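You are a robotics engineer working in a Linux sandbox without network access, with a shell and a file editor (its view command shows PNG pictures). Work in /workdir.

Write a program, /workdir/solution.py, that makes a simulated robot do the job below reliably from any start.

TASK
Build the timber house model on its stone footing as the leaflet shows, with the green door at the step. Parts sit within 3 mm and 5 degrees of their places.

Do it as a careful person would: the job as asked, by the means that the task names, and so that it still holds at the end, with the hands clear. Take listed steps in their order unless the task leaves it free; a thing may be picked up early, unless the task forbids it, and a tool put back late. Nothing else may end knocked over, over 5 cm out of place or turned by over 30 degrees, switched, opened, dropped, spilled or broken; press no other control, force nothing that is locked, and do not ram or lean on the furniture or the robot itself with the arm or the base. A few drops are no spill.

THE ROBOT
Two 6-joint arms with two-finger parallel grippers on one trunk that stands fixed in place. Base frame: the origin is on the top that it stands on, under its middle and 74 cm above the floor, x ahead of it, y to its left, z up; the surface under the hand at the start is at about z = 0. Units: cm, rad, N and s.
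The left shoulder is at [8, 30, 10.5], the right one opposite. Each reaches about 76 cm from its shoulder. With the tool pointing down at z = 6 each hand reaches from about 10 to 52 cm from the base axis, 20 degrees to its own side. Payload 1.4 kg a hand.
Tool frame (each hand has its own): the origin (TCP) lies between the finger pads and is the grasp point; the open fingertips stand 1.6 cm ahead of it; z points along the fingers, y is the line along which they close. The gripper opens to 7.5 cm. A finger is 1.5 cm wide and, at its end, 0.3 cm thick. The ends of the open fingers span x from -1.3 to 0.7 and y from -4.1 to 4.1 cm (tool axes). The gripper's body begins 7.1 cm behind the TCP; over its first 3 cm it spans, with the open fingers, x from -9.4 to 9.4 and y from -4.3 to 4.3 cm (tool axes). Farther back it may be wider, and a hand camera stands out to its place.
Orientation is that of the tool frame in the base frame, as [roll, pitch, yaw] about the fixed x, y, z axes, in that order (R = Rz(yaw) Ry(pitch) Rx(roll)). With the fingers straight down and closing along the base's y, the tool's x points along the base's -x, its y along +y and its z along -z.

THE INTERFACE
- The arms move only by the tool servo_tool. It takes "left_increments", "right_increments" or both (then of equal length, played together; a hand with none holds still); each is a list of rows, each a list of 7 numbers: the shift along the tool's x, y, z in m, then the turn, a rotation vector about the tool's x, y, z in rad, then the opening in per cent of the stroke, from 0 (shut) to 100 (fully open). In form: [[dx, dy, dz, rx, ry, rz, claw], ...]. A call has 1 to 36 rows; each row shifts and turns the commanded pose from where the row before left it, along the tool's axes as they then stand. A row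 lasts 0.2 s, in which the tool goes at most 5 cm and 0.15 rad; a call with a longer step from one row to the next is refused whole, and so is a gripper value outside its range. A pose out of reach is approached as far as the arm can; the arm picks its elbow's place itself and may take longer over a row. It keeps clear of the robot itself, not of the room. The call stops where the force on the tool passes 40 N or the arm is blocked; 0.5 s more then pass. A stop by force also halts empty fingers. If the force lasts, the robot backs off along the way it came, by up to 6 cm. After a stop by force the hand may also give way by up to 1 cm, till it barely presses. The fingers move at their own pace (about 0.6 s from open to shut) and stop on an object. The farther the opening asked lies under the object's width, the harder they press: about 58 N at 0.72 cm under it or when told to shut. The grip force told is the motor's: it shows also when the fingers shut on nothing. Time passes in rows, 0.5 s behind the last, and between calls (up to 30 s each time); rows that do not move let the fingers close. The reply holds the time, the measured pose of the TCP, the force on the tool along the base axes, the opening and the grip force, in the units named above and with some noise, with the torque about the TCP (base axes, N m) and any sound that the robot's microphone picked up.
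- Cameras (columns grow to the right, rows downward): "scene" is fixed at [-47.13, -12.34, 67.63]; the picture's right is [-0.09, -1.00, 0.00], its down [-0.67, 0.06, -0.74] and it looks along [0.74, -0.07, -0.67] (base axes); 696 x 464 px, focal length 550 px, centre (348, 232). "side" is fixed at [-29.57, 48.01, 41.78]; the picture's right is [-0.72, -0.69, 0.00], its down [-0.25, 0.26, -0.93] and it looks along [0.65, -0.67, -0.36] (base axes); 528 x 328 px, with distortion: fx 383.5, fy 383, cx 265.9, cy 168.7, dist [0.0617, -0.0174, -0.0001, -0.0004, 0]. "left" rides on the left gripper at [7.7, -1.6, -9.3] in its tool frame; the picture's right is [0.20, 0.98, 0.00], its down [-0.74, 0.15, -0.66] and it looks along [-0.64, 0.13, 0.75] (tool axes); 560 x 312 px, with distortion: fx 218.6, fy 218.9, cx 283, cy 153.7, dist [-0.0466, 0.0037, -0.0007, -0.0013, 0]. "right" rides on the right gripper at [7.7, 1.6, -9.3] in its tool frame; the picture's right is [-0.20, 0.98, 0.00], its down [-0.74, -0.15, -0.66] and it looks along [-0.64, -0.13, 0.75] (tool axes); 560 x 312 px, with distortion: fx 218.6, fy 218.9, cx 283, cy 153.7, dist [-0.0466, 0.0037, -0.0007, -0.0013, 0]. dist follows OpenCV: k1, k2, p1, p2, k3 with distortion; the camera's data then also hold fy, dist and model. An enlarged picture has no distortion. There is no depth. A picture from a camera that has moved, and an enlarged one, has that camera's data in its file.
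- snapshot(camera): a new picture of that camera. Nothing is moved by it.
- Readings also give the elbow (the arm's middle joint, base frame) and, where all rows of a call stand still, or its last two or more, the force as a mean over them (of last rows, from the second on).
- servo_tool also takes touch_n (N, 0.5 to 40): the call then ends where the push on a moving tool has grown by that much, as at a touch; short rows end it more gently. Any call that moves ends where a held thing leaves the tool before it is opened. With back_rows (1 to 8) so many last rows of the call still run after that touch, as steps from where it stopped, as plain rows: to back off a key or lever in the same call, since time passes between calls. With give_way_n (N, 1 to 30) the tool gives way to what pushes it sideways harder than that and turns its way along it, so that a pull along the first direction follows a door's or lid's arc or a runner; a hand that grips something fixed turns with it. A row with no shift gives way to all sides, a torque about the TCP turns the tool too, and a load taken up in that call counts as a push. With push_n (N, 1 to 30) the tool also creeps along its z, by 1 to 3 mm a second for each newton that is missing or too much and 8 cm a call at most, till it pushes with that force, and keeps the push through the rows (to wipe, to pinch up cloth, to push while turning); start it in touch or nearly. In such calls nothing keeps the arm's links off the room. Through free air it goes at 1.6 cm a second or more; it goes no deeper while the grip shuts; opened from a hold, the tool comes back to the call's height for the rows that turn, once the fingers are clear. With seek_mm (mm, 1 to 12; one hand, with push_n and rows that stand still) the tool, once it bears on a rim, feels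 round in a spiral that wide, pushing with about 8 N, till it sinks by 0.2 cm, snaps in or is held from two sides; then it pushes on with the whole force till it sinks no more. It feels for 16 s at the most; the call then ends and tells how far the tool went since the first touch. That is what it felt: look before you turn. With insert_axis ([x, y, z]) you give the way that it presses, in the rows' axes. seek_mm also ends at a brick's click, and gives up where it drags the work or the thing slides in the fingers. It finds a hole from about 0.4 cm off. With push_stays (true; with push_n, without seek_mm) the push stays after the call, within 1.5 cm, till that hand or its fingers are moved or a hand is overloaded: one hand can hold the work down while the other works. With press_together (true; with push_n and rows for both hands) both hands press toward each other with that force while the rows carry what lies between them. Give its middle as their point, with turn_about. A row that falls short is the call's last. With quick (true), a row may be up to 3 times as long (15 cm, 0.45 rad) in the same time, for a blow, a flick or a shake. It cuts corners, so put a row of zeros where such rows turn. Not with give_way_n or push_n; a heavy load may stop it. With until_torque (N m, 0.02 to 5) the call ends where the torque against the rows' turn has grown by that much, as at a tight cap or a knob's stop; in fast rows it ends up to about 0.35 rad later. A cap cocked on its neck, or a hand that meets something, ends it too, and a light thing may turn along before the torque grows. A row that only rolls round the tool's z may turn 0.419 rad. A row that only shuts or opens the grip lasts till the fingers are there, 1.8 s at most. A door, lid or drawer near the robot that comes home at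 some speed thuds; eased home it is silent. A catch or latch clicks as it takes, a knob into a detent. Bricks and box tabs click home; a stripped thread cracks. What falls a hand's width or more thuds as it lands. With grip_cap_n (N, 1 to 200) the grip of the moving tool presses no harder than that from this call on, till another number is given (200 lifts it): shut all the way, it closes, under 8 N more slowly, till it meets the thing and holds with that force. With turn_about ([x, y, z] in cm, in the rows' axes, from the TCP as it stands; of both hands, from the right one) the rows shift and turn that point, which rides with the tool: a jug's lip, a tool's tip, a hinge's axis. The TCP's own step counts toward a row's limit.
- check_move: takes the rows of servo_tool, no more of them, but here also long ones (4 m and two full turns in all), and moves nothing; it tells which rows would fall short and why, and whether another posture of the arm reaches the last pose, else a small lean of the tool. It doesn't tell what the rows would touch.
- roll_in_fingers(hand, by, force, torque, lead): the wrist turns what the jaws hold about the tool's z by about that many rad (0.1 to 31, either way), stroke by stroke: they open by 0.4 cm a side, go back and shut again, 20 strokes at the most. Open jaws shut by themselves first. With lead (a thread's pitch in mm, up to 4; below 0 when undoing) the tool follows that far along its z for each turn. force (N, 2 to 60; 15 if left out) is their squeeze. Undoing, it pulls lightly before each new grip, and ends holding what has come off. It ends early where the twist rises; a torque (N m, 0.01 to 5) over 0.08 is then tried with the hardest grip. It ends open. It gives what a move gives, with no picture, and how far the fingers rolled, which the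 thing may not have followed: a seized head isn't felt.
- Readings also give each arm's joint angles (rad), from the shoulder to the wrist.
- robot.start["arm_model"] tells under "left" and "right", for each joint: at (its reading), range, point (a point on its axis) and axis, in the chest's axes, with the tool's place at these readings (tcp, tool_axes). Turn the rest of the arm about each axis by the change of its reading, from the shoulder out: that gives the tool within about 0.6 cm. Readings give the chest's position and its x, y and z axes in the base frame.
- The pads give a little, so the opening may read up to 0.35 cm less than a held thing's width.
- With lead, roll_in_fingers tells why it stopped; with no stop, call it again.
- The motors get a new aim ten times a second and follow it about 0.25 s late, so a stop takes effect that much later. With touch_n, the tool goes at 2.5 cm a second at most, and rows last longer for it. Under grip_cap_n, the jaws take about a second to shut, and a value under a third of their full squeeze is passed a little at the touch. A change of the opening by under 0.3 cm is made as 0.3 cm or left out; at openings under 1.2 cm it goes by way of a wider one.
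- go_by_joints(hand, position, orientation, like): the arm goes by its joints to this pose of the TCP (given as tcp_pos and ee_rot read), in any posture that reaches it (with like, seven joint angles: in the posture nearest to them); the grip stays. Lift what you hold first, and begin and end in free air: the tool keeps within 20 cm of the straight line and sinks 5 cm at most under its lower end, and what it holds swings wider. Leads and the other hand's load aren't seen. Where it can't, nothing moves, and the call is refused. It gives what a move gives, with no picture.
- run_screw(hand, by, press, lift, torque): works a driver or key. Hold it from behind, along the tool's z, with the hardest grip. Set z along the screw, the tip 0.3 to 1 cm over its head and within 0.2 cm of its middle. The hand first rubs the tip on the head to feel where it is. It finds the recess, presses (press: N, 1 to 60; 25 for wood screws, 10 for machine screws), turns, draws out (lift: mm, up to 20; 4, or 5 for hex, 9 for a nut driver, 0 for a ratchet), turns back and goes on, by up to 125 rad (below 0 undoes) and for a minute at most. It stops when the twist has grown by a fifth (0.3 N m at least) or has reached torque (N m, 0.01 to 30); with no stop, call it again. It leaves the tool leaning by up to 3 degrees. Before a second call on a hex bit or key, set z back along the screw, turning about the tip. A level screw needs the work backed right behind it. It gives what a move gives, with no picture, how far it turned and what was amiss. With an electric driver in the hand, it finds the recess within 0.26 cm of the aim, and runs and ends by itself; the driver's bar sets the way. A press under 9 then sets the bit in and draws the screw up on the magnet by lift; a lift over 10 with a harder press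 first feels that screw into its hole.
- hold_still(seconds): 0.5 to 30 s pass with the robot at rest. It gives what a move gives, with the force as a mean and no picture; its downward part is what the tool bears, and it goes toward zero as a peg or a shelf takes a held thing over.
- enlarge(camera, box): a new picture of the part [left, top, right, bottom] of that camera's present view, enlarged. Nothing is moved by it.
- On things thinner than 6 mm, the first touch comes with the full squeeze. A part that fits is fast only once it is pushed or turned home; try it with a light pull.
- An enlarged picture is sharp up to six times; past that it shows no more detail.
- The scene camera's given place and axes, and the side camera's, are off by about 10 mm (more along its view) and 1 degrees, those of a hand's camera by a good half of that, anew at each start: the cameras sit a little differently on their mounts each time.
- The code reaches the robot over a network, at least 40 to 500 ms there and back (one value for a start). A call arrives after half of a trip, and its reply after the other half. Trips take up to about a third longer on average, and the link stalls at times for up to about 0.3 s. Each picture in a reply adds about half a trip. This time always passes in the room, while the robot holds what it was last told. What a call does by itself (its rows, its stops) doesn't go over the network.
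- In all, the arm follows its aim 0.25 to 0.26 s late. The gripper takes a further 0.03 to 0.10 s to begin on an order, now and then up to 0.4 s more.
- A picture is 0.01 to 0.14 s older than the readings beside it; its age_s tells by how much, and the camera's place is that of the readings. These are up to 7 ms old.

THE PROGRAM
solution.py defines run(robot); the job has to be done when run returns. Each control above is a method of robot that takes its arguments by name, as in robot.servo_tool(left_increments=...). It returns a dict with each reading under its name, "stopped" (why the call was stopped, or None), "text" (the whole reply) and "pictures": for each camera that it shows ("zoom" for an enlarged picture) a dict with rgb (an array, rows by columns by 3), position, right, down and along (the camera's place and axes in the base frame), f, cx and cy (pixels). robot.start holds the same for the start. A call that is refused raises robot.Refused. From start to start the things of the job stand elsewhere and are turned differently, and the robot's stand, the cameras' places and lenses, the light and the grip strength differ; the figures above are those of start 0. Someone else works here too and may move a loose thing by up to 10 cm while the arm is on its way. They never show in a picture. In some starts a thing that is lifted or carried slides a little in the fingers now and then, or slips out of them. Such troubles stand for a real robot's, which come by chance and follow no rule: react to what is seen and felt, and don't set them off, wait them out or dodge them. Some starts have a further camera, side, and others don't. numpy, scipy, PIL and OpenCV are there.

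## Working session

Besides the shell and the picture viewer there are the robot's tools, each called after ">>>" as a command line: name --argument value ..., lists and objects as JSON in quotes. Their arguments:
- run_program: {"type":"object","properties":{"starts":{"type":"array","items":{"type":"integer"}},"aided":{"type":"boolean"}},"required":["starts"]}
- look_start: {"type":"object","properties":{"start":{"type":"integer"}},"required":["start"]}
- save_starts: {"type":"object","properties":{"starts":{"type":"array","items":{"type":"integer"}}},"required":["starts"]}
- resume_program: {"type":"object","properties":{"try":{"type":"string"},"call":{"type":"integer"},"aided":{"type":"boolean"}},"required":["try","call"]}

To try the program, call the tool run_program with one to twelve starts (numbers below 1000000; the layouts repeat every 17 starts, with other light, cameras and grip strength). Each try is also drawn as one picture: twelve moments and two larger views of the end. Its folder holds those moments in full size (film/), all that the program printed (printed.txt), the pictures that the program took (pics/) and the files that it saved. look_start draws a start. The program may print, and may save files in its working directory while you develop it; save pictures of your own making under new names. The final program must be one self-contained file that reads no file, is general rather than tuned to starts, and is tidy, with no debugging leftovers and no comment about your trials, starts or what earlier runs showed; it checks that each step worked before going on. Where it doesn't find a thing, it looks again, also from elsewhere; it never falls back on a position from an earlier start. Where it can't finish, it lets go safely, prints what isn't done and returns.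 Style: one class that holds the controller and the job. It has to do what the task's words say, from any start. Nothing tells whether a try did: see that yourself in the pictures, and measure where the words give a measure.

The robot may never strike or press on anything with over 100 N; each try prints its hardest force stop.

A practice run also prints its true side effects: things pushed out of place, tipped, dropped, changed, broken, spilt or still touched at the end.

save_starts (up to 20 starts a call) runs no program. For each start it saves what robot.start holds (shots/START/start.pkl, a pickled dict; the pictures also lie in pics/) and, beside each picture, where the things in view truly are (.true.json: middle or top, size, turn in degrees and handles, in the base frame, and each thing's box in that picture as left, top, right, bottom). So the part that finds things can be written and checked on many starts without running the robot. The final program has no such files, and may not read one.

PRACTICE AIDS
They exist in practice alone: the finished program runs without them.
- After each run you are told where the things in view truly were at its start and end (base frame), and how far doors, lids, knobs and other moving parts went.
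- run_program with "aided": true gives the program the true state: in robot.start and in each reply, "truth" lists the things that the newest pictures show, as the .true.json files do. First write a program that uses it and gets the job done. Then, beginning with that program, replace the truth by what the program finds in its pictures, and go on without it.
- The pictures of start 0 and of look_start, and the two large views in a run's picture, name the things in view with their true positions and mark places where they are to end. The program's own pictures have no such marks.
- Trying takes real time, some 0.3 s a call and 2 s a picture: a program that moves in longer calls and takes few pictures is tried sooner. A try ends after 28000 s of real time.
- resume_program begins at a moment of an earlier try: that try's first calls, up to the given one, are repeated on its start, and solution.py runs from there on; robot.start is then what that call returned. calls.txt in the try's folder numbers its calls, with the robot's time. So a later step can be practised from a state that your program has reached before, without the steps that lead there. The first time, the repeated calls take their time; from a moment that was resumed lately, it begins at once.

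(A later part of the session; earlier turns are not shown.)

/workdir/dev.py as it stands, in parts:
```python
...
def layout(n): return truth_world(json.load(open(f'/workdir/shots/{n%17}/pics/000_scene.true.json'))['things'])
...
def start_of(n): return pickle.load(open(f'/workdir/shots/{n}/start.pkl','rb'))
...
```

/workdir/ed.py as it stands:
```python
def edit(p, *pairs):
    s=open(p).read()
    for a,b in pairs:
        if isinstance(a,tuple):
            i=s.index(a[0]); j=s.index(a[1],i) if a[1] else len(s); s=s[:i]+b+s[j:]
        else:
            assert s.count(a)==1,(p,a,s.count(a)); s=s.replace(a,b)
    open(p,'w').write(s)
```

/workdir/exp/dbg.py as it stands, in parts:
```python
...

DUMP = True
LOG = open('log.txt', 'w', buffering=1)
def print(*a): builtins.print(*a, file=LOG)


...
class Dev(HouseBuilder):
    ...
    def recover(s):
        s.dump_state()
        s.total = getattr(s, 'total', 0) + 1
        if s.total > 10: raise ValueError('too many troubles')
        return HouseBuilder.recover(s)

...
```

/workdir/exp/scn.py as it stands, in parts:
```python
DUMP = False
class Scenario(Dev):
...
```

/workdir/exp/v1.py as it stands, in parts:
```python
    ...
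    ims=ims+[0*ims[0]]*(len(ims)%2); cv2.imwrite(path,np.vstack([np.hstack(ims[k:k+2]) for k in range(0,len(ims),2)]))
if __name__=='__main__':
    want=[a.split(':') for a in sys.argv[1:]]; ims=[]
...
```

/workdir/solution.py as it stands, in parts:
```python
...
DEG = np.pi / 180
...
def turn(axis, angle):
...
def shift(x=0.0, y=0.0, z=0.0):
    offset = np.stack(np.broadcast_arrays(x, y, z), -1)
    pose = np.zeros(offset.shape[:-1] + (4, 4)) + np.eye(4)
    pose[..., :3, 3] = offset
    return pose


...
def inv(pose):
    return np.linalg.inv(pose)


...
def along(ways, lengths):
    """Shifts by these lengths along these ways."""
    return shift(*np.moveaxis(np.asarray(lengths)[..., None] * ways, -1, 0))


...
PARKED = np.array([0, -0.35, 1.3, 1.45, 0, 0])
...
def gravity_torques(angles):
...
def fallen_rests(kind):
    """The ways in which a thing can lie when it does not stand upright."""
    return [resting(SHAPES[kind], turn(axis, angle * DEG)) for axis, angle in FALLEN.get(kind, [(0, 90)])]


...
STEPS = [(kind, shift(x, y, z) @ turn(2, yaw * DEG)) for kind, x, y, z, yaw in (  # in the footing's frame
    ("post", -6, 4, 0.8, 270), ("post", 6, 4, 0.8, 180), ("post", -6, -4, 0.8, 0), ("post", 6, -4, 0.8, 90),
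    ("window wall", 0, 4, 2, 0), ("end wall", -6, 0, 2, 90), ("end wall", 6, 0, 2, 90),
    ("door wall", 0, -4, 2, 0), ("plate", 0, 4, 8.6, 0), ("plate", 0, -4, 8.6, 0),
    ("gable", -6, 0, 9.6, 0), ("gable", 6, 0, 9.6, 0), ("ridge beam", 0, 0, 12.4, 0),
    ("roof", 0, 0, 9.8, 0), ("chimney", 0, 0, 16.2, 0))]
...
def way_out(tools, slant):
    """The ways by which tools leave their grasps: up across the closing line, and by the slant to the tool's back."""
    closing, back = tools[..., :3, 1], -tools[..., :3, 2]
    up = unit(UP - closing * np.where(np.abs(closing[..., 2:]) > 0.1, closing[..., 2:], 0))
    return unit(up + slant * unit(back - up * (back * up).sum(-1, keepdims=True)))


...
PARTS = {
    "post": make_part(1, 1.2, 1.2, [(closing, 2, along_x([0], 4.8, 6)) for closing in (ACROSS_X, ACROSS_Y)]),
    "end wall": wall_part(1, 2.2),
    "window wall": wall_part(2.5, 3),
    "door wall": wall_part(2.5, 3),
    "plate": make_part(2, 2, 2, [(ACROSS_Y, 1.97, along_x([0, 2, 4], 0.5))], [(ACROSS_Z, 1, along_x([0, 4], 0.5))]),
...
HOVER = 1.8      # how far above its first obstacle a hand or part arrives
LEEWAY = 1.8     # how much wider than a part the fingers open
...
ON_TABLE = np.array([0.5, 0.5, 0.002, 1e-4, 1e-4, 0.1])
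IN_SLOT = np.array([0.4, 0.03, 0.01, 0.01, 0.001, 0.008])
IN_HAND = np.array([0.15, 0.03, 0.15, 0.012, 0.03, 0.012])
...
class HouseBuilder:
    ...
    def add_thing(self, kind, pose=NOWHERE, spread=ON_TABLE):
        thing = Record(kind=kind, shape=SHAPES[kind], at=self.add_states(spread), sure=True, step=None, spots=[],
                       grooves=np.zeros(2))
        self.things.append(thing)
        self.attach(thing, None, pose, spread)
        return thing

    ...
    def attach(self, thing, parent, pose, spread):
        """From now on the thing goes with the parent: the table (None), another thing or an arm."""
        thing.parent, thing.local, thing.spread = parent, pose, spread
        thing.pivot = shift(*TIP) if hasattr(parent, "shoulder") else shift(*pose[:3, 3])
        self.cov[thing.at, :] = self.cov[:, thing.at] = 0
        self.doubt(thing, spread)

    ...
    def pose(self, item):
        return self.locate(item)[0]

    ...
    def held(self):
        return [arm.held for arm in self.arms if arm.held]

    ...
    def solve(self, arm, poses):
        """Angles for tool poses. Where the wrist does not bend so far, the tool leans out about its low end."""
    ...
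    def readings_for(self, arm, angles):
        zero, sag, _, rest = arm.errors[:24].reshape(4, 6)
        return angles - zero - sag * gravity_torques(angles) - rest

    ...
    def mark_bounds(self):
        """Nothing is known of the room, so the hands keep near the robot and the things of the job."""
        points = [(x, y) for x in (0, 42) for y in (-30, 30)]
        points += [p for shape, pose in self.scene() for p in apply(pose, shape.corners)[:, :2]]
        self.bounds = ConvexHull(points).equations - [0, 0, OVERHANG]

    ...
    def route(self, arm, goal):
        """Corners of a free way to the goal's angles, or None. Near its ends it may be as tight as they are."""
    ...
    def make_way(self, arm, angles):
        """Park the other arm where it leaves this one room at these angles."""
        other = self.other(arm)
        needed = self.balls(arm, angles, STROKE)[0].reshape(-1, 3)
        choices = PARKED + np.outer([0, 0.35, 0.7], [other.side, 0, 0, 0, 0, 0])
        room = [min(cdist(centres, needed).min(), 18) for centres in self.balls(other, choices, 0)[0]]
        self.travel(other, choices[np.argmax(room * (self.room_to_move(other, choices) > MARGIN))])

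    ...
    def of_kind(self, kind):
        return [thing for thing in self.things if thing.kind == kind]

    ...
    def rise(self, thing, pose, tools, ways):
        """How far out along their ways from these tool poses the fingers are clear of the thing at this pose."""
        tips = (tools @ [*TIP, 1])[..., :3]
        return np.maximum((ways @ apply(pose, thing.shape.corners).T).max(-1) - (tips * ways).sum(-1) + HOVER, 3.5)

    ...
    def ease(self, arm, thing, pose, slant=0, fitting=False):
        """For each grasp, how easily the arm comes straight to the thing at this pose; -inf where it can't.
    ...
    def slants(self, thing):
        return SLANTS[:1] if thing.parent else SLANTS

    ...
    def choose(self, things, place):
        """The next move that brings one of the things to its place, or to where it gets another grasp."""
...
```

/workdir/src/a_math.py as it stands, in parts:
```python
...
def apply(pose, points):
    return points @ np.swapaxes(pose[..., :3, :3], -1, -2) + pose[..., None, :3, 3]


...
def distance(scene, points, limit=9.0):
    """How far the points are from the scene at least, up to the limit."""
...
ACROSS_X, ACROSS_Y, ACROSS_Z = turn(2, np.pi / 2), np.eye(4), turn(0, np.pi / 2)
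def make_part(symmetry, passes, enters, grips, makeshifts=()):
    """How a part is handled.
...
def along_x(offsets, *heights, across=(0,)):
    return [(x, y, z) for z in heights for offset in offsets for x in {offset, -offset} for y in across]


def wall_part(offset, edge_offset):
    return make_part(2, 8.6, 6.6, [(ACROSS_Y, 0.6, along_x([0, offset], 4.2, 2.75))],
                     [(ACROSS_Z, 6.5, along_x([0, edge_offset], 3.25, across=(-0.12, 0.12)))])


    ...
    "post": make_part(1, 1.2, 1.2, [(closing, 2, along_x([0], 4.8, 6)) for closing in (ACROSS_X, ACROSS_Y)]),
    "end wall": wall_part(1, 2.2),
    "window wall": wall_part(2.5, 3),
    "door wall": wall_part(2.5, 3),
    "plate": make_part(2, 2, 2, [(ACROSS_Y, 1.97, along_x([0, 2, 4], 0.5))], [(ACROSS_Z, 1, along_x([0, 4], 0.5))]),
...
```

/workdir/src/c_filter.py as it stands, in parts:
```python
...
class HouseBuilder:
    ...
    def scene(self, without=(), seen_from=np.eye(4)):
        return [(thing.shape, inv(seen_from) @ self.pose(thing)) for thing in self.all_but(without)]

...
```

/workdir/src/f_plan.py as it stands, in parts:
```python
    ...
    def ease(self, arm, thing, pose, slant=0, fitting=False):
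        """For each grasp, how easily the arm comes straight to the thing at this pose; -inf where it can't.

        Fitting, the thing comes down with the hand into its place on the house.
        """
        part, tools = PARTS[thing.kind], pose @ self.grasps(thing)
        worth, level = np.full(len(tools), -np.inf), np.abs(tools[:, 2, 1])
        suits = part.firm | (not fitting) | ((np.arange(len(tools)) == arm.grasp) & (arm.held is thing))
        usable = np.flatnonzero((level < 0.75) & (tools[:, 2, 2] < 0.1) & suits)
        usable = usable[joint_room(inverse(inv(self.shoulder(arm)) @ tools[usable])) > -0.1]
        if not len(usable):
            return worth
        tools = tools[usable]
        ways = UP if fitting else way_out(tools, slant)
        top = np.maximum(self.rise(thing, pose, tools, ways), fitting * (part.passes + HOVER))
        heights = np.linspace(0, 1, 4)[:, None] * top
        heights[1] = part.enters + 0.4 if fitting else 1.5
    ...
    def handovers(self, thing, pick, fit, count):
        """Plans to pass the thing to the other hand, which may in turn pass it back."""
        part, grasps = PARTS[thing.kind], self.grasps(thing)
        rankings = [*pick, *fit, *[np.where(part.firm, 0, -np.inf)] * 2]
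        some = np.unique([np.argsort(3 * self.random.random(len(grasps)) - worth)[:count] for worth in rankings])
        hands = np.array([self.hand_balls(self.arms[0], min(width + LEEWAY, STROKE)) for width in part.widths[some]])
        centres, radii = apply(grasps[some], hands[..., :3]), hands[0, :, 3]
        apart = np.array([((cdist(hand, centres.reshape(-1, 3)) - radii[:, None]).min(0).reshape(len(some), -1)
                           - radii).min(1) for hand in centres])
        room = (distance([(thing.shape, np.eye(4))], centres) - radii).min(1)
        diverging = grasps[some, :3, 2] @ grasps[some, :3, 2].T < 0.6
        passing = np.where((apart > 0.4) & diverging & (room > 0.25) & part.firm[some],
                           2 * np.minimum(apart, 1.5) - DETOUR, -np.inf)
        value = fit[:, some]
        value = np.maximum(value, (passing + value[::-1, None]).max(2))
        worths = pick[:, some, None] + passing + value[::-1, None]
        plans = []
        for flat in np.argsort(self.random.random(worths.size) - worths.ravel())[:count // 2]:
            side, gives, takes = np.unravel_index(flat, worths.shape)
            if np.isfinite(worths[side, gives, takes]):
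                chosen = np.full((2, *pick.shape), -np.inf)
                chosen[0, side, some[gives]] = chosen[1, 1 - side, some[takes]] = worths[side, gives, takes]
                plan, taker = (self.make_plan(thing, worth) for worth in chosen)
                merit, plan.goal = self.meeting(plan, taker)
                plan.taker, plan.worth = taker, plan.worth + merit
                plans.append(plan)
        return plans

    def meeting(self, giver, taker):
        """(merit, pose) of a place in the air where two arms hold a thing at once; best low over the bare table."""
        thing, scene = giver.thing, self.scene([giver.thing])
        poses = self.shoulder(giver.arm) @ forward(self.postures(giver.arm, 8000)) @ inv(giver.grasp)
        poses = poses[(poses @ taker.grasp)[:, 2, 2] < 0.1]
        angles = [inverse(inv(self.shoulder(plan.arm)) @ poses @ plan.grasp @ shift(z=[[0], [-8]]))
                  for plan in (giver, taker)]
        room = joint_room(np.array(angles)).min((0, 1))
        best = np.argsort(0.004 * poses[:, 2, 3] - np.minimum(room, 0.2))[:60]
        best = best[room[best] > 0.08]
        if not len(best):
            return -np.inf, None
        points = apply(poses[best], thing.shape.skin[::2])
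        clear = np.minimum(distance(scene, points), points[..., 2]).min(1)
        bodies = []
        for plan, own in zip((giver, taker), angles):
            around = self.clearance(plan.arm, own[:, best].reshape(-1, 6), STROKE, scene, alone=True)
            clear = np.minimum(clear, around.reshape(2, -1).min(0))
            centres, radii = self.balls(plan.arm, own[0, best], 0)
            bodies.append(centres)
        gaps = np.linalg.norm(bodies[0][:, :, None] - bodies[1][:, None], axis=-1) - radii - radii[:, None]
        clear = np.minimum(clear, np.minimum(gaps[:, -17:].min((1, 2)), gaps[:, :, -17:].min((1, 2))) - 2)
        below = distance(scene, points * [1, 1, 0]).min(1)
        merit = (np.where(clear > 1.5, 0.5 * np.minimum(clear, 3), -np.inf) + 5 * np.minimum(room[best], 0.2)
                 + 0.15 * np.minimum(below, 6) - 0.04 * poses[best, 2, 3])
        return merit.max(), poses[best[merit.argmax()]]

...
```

```bash
cd /workdir && sed -i 's/; python3 -m pyflakes solution.py;/;/' mkfinal && cat > /tmp/p1.py <<'EOF'
from dev import *
def world(n):
    b=HouseBuilder(Record(start=start_of(n)))
    W=layout(n); W.sort(key=lambda w:w[0]!='footing')
    for k,T in W:
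        if k!='leaflet': b.add_thing(k,T)
    if n%17==14: b.add_thing('chimney',shift(56,-46))
    if n%17==0: b.add_thing('post',shift(-7.4,-19.5)@turn(2,-59*DEG)@fallen_rests('post')[0])
    L=[T for k,T in W if k=='leaflet']
    if L: b.add_thing('leaflet',L[0])
    for r in b.of_kind('rack'):
        for t in b.things:
            if t.kind.endswith('wall'): b.attach(t,r,inv(b.pose(r))@b.pose(t),IN_SLOT)
    b.headroom=-np.inf; b.mark_bounds()
    b.try_travel=lambda arm,q,*a:(put(b,arm,q),True)[1]
    for arm in b.arms: put(b,arm,PARKED)
    return b
def put(b,arm,q,gap=0):
    r=b.readings_for(arm,q); arm.stance=Record(read=r,torque=gravity_torques(r),gap=gap,lag=0*r)
def go(b,arm,q,gap):
    arm.stance.gap=gap; t=time.time(); c=b.route(arm,q); put(b,arm,q,gap)
    return ('X' if c is None else str(len(c)))+('(%.0fs)'%(time.time()-t) if time.time()-t>2 else '')
def do_step(b,free,place,out):
    kind=free[0].kind; part=PARTS[kind]; th=free[0]
    for k in range(9):
        t0=time.time()
        try: p=b.choose(b.held() or free,place)
        except RuntimeError: out.append(kind[:2]+' NONE'); break
        th=p.thing; arm=p.arm; P=b.pose(th); dt=time.time()-t0; dt='[%.0fs]'%dt if dt>4 else ''
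        if not arm.held:
            s=max(b.slants(th),key=lambda s:b.ease(arm,th,P,s)[p.index]); way=way_out(P@p.grasp,s)
            q=b.solve(arm,along(way,b.rise(th,P,P@p.grasp,way))@P@p.grasp)
            put(b,arm,PARKED); b.make_way(arm,np.array([q,b.solve(arm,b.pose(p.parent)@p.goal@p.grasp)]))
            r=go(b,arm,q,p.width+LEEWAY); b.attach(th,arm,inv(p.grasp),IN_HAND); arm.held=th; arm.grasp=p.index; arm.stance.gap=p.width
            out.append('%s %s %.1f t%.0f%s r%s%s'%(kind[:2],arm.name[0],p.worth,np.arccos(-(P@p.grasp)[2,2])/DEG,'S'*bool(s),r,dt))
        elif p.taker:
            q=b.solve(arm,p.goal@p.grasp); b.make_way(arm,q); r=go(b,arm,q,p.width); t=p.taker; T=p.goal@t.grasp; way=-T[:3,2]
            r2=go(b,t.arm,b.solve(t.arm,along(way,b.rise(th,p.goal,T,way))@T),t.width+LEEWAY); put(b,t.arm,b.solve(t.arm,T),t.width)
            b.attach(th,t.arm,inv(t.grasp),IN_HAND); t.arm.held=th; t.arm.grasp=t.index; arm.held=None; put(b,arm,PARKED)
            out[-1]+=' HAND%s %.1f r%s,%s%s'%(p.goal[:3,3].round(0),p.worth,r,r2,dt)
        else:
            G=b.pose(p.parent)@p.goal@p.grasp; q=b.solve(arm,shift(z=(part.passes if p.parent else 1)+HOVER)@G); b.make_way(arm,q)
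            out[-1]+=(',' if p.parent else ' SPOT%s '%p.goal[:2,3].round(0))+go(b,arm,q,p.width)+dt; arm.held=None
            b.attach(th,None,p.goal,ON_TABLE); put(b,arm,PARKED)
            if p.parent: break
    else: out.append('LOOP')
    for arm in b.arms: arm.held=None; put(b,arm,PARKED)
    b.attach(th,b.things[0],place,ON_TABLE); th.step=1
if __name__=='__main__':
  for n in map(int,sys.argv[1:]):
    b=world(n); out=[]; t=time.time()
    for step,(kind,place) in enumerate(STEPS):
        free=[t for t in b.of_kind(kind) if t.step is None]
        if free: do_step(b,free,place,out)
        else: out.append('??')
    print(n,'|'.join(out),'%.0fs'%(time.time()-t),flush=True)
EOF
(./py /tmp/p1.py 11 2 9 > /tmp/o1 2>&1 &  ./py /tmp/p1.py 0 14 3 > /tmp/o2 2>&1; wait); cat /tmp/o1 /tmp/o2 | cut -c1-900
```

```text
11 po l 7.2 t8 r1,1|po l 7.2 t15 r1,1|po l 8.0 t8 r1,1|po l 1.5 t30S r3 SPOT[16.  9.] 1|po l 8.0 t8 r1,1|wi l 6.6 t30 r1,3|en l 7.5 t23 r1,2|en l 7.4 t23 r1,3|do l 7.0 t15 r1,2|pl l 6.8 t0 r1,3|pl l 6.0 t23 r5,3|ga l 7.3 t15 r3,3|ga l 7.1 t15 r1,2|ri r 6.9 t45 r1,3|ro r 1.3 t7 r1[11s] SPOT[ 19. -14.] 1[12s]|ro r 6.0 t52 r1,4|ch r 6.7 t45 r1,4 50s
2 po l 8.0 t8 r1,1|po l 7.7 t15 r1,4|po l 7.7 t7 r1,1|po l 7.0 t0 r1,4|wi l 7.5 t23 r1,3|en l 7.6 t23 r1,2|en l 7.5 t23 r1,3|do l 7.7 t23 r1,3|pl l 7.8 t15 r1,3|pl l 7.6 t8 r1,3|ga l 7.4 t15 r1,3|ga l 7.1 t23 r1,2|ri l 7.2 t30 r1,3|ro r 5.5 t60 r1,3|ch r 3.5 t0 r1[4s] SPOT[12. -8.] 1|ch l 7.4 t30 r1,3 33s
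9 po l 8.0 t8 r1,1|po l 7.3 t8 r1,5|po l 8.0 t8 r1,3|po l 3.4 t7 r1 SPOT[10. 10.] 3|po l 8.0 t8 r1,1|wi l 7.7 t23 r1,3|en l 7.6 t23 r1,3|en l 7.2 t30 r1,3|do l 7.8 t15 r1,3|pl l 7.4 t8 r1,3|pl l 7.0 t23 r4,3|ga l 7.4 t15 r1,3|ga l 7.0 t23 r1,2|ri l 7.5 t23 r1,2|ro r 4.2 t52 r1,3|ch l 7.1 t38 r1,4 32s
0 po r 8.0 t15 r1,1|po r 7.7 t8 r1,1|po r 6.5 t38 r6,3|po l -2.2 t30 r5 HAND[41. 24.  7.] -2.5 r5,1,4|wi l 7.5 t30 r1,4|en r 7.6 t23 r1,2|en l -8.4 t8 r1[17s] SPOT[19. 14.] 2[19s]|en r 7.4 t23 r1,3|do r 7.0 t15 r4,4|pl r 7.9 t7 r1,3|pl r 7.9 t7 r1,4|ga r 7.5 t15 r1,3|ga r 7.4 t15 r1,2|ri r 6.8 t8 r1,2|ro r 0.0 t52 r1[10s] SPOT[26. 19.] 1[9s]|ro l 6.4 t45 r1,4|ch r 7.6 t23 r1,4 92s
14 po r 7.7 t15 r1,3|po r 7.5 t15 r4,5|po r 8.1 t15 r5,4|po r 6.9 t7 r1,3|wi l 7.5 t30 r1,3|en r 7.6 t23 r1,2|en r 0.1 t0 r1,3[4s]|do r 7.2 t15 r1,3|pl r 7.9 t15 r1,4|pl r 8.0 t7 r1,3|ga r 7.5 t15 r1,3|ga r 7.4 t15 r1,2|ri r 6.8 t15 r1,3|ro r -3.2 t45 r1[10s],3|ch r 7.4 t23 r1,4 39s
3 po l 7.8 t23 r3,3|po l 7.5 t0 r1,3(2s)|po l 8.0 t15 r1,3|po l 7.8 t8 r1,3|wi l 7.0 t0 r1,2|en l 7.6 t23 r1,2|en l 7.5 t23 r1,3|do l 7.1 t8 r1,3|pl l 7.5 t7 r1,3|pl l 7.4 t15 r1,3|ga l 7.4 t15 r1,3|ga l 6.9 t23 r1,4|ri r 6.7 t45 r1,4|ro r 5.9 t52 r1,4|ch l 7.5 t23 r1,3 23s
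```

```bash
cd /workdir && python3 - <<'EOF'
from ed import edit
edit('/workdir/src/a_math.py',
("""def wall_part(offset, edge_offset):
    return make_part(2, 8.6, 6.6, [(ACROSS_Y, 0.6, along_x([0, offset], 4.2, 2.75))],
                     [(ACROSS_Z, 6.5, along_x([0, edge_offset], 3.25, across=(-0.12, 0.12)))])
""","""def wall_part(*offsets):
    return make_part(2, 8.6, 6.6, [(ACROSS_Y, 0.6, along_x([0, *offsets], 4.2, 2.75))],
                     [(ACROSS_Z, 6.5, along_x([0, offsets[-1]], 3.25, across=(-0.12, 0.12)))])
"""),
('wall_part(1, 2.2)','wall_part(1, 2.3)'),('"window wall": wall_part(2.5, 3)','"window wall": wall_part(2.5)'),('"door wall": wall_part(2.5, 3)','"door wall": wall_part(2.5)'))
EOF
cat > /tmp/p6.py <<'EOF'
sys=__import__('sys'); sys.path.insert(0,'/tmp')
from p1 import *
rng=np.random.default_rng(1)
for n in map(int,sys.argv[1:]):
    b=world(n)
    for step,(kind,place) in enumerate(STEPS):
        th=[t for t in b.of_kind(kind) if t.step is None][0]
        if step in (3,4,6,7,9,11,12,13,14):
            for rest in fallen_rests(kind):
                a,f=b.pose(th)[:2,3].copy(),b.pose(b.things[0])[:2,3]
                keep=(th.parent,th.local,th.spread)
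                for k in range(300):
                    P=shift(*(a+(f-a)*rng.random()+rng.normal(size=2)*(4+k/20)))@turn(2,rng.random()*7)@rest
                    if distance(b.scene([th]),apply(P,th.shape.skin)).min()>1.5 and np.hypot(*P[:2,3])>14 and np.hypot(P[0,3]-6,abs(P[1,3])-30)>14: break
                b.attach(th,None,P,ON_TABLE); out=[]; t=time.time()
                do_step(b,[th],place,out)
                print(n,kind,P[:2,3].round(0),'|'.join(out),'%.0fs'%(time.time()-t),flush=True)
                b.attach(th,*keep)
        b.attach(th,b.things[0],place,ON_TABLE); th.step=1
EOF
(./py /tmp/p6.py 2 0 > /tmp/o1 2>&1 &  ./py /tmp/p6.py 8 14 > /tmp/o2 2>&1; wait); cat /tmp/o1 /tmp/o2 | cut -c1-200
```

```text
Still running in the background as job /tmp/bash_jobs.1000/c7d9173acaa8 (pid 6639).
```

```bash
cat /tmp/o1 /tmp/o2 | cut -c1-170
```

```text
2 post [28. 38.] po l -1.1 t7 r1 HAND[55. 11.  8.] -3.3 r3,1[5s],4 11s
2 window wall [55. 34.] wi l -6.3 t30 r1[27s] HAND[50. 12. 10.] -9.3 r3,1[31s],2[10s] 70s
2 end wall [21. 34.] en l -1.6 t23 r1[12s] HAND[31. -6.  9.] -6.0 r4(6s),1[41s],5 61s
2 door wall [27. 37.] do l -1.7 t8 r1[11s] HAND[52.  8. 11.] -11.6 r2,1[40s] HAND[57.  3. 22.] -3.1 r1,1[10s],2 63s
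2 plate [16. -2.] pl r 1.2 t15 r1[8s] HAND[14.  5. 16.] -2.7 r1,1[10s],3 20s
2 gable [43. -2.] ga r -0.6 t12 r1[11s] HAND[15.  2. 16.] -2.7 r3,6[8s],4 22s
2 ridge beam [ 33. -12.] ri l 1.0 t15 r1[10s] HAND[54.  8. 12.] -2.8 r3,1[11s],3 23s
2 roof [ 52. -11.] ro r -0.6 t46 r1[22s] HAND[ 57. -15.  15.] -3.4 r1,3[19s],4 45s
2 roof [42.  3.] ro r 4.8 t30 r1,2 4s
2 roof [38. -3.] ro NONE 2s
2 chimney [ 37. -15.] ch r 6.3 t8 r1,3 2s
0 post [ -4. -20.] po r -5.1 t38S rX(10s)[16s] SPOT[29.  2.] X(14s)[19s]|po r 1.5 t30 r1[4s] SPOT[34. 12.] 3(2s)[5s]|po r 6.7 t23 r1,5(2s) 74s
0 window wall [ -8. -13.] wi l -0.7 t8 r4(5s)[12s] HAND[29. 14. 17.] -4.1 r5(3s),1[11s],3 33s
0 end wall [  8. -13.] en NONE 1s
0 door wall [-1. 17.] do r -0.7 t22 rX(11s)[12s] HAND[50. -2.  5.] -3.5 rX(10s),1[10s],4 44s
0 plate [ 20. -37.] pl r 1.1 t0 r1[8s] HAND[40. 17.  9.] -2.6 r5,1[9s],4 19s
0 gable [ 44. -22.] ga r -2.6 t10 r1[9s] HAND[43.  8. 10.] -4.7 r1,1[8s],4 18s
0 ridge beam [ 44. -30.] ri r 0.9 t15 r1[8s] HAND[34. 11. 17.] -3.0 r2,5(3s)[8s],3 20s
0 roof [ 54. -26.] ro r 0.3 t19 r1[16s] HAND[45. -1. 18.] -3.6 r1,1[15s],3 32s
8 post [22. 25.] po l 2.6 t38 r1 SPOT[24.  8.] 4|po l 7.9 t8 r1,1 9s
8 window wall [59. 31.] wi l -8.9 t15 r1[30s] HAND[53.  7. 10.] -11.5 r2,1[33s] HAND[55.  6. 12.] -3.3 r1,1[10s],1 75s
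8 end wall [25. 33.] en l -2.5 t15 r1[13s] HAND[50.  4. 12.] -6.0 r3,1[11s],3 27s
8 door wall [35. 39.] do l -2.0 t15 r1[9s] HAND[45.  4. 11.] -5.1 r4(2s),1[9s],3 22s
8 plate [20. 11.] pl l 1.0 t8 r1[8s] HAND[11. -2. 13.] -2.8 r1,1[7s],4 16s
8 gable [43. -4.] ga r -1.7 t12 r1[7s] HAND[19.  2. 13.] -3.3 r5,1[7s],3 16s
8 ridge beam [34. -7.] ri r 1.0 t0 r1[8s] HAND[15.  2.  9.] -2.9 r2,4[8s],4 17s
8 roof [ 48. -12.] ro r -0.3 t32 r1[20s] HAND[ 53. -14.  16.] -3.5 r1,4[18s],4(7s) 46s
8 roof [ 32. -20.] ro r 2.9 t0 r1,4 4s
8 roof [ 39. -19.] ro NONE 1s
8 chimney [26. -6.] ch r 6.6 t15 r1,4(3s) 5s
14 post [ -2. -14.] po l -1.5 t23 rX(11s)[4s] HAND[25.  8. 18.] -3.9 rX(10s),4[7s],3 34s
14 window wall [ -6. -14.] wi l -1.5 t8 rX(9s)[10s] HAND[25.  5. 13.] -4.6 r5(2s),1[10s],3 33s
14 end wall [19. 14.] en r -8.9 t0 r1[39s] HAND[23.  2. 14.] -12.7 r3,1[53s] HAND[ 4.  3. 15.] -3.5 r1,1[19s],3 114s
14 door wall [-14.   4.] do NONE 1s
14 plate [ 28. -26.] pl r -0.4 t15 r1[9s] HAND[ 32. -15.  15.] -4.2 rX(9s),3[8s],2 28s
14 gable [ 46. -24.] ga r -6.7 t12 r1[21s] HAND[19.  4. 21.] -8.5 r3,6[21s],6 44s
14 ridge beam [ 34. -27.] ri r -0.4 t15 r1[7s] HAND[17. -0. 16.] -3.7 r3,1[6s],4 16s
14 roof [ 54. -31.] ro r -2.2 t32 r1[53s] HAND[32. -9. 26.] -5.1 r5,1[14s],1 69s
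14 roof [ 47. -26.] ro r 5.5 t52 r1,4(4s) 6s
14 roof [ 64. -30.] ro NONE 1s
14 chimney [ 50. -37.] ch r 5.6 t23 r1,6 2s
```

```bash
cd /workdir && kill -- -$(cat /tmp/bash_jobs.1000/c7d9173acaa8/pid) 2>/dev/null; python3 - <<'EOF'
from ed import edit
edit('/workdir/src/f_plan.py',
("(level < 0.75)","(level < 0.85)"),
("""            if np.isfinite(worths[side, gives, takes]):
""","""            if np.isfinite(worths[side, gives, takes]) and sum(np.isfinite(plan.worth) for plan in plans) < 4:
"""),
("0.5 * np.minimum(clear, 3), -np.inf)","0.4 * np.minimum(clear, 4.5), -np.inf)"),
)
edit('/workdir/exp/dbg.py',("DUMP = True","DUMP = False"),("s.total > 10","s.total > 22"),("> 2500","> 3000"))
EOF
./mk; df -h /workdir | tail -1; du -sh runs
```

```text
/dev/vda        252G  5.4G   76G   7% /
3.4G	runs
```

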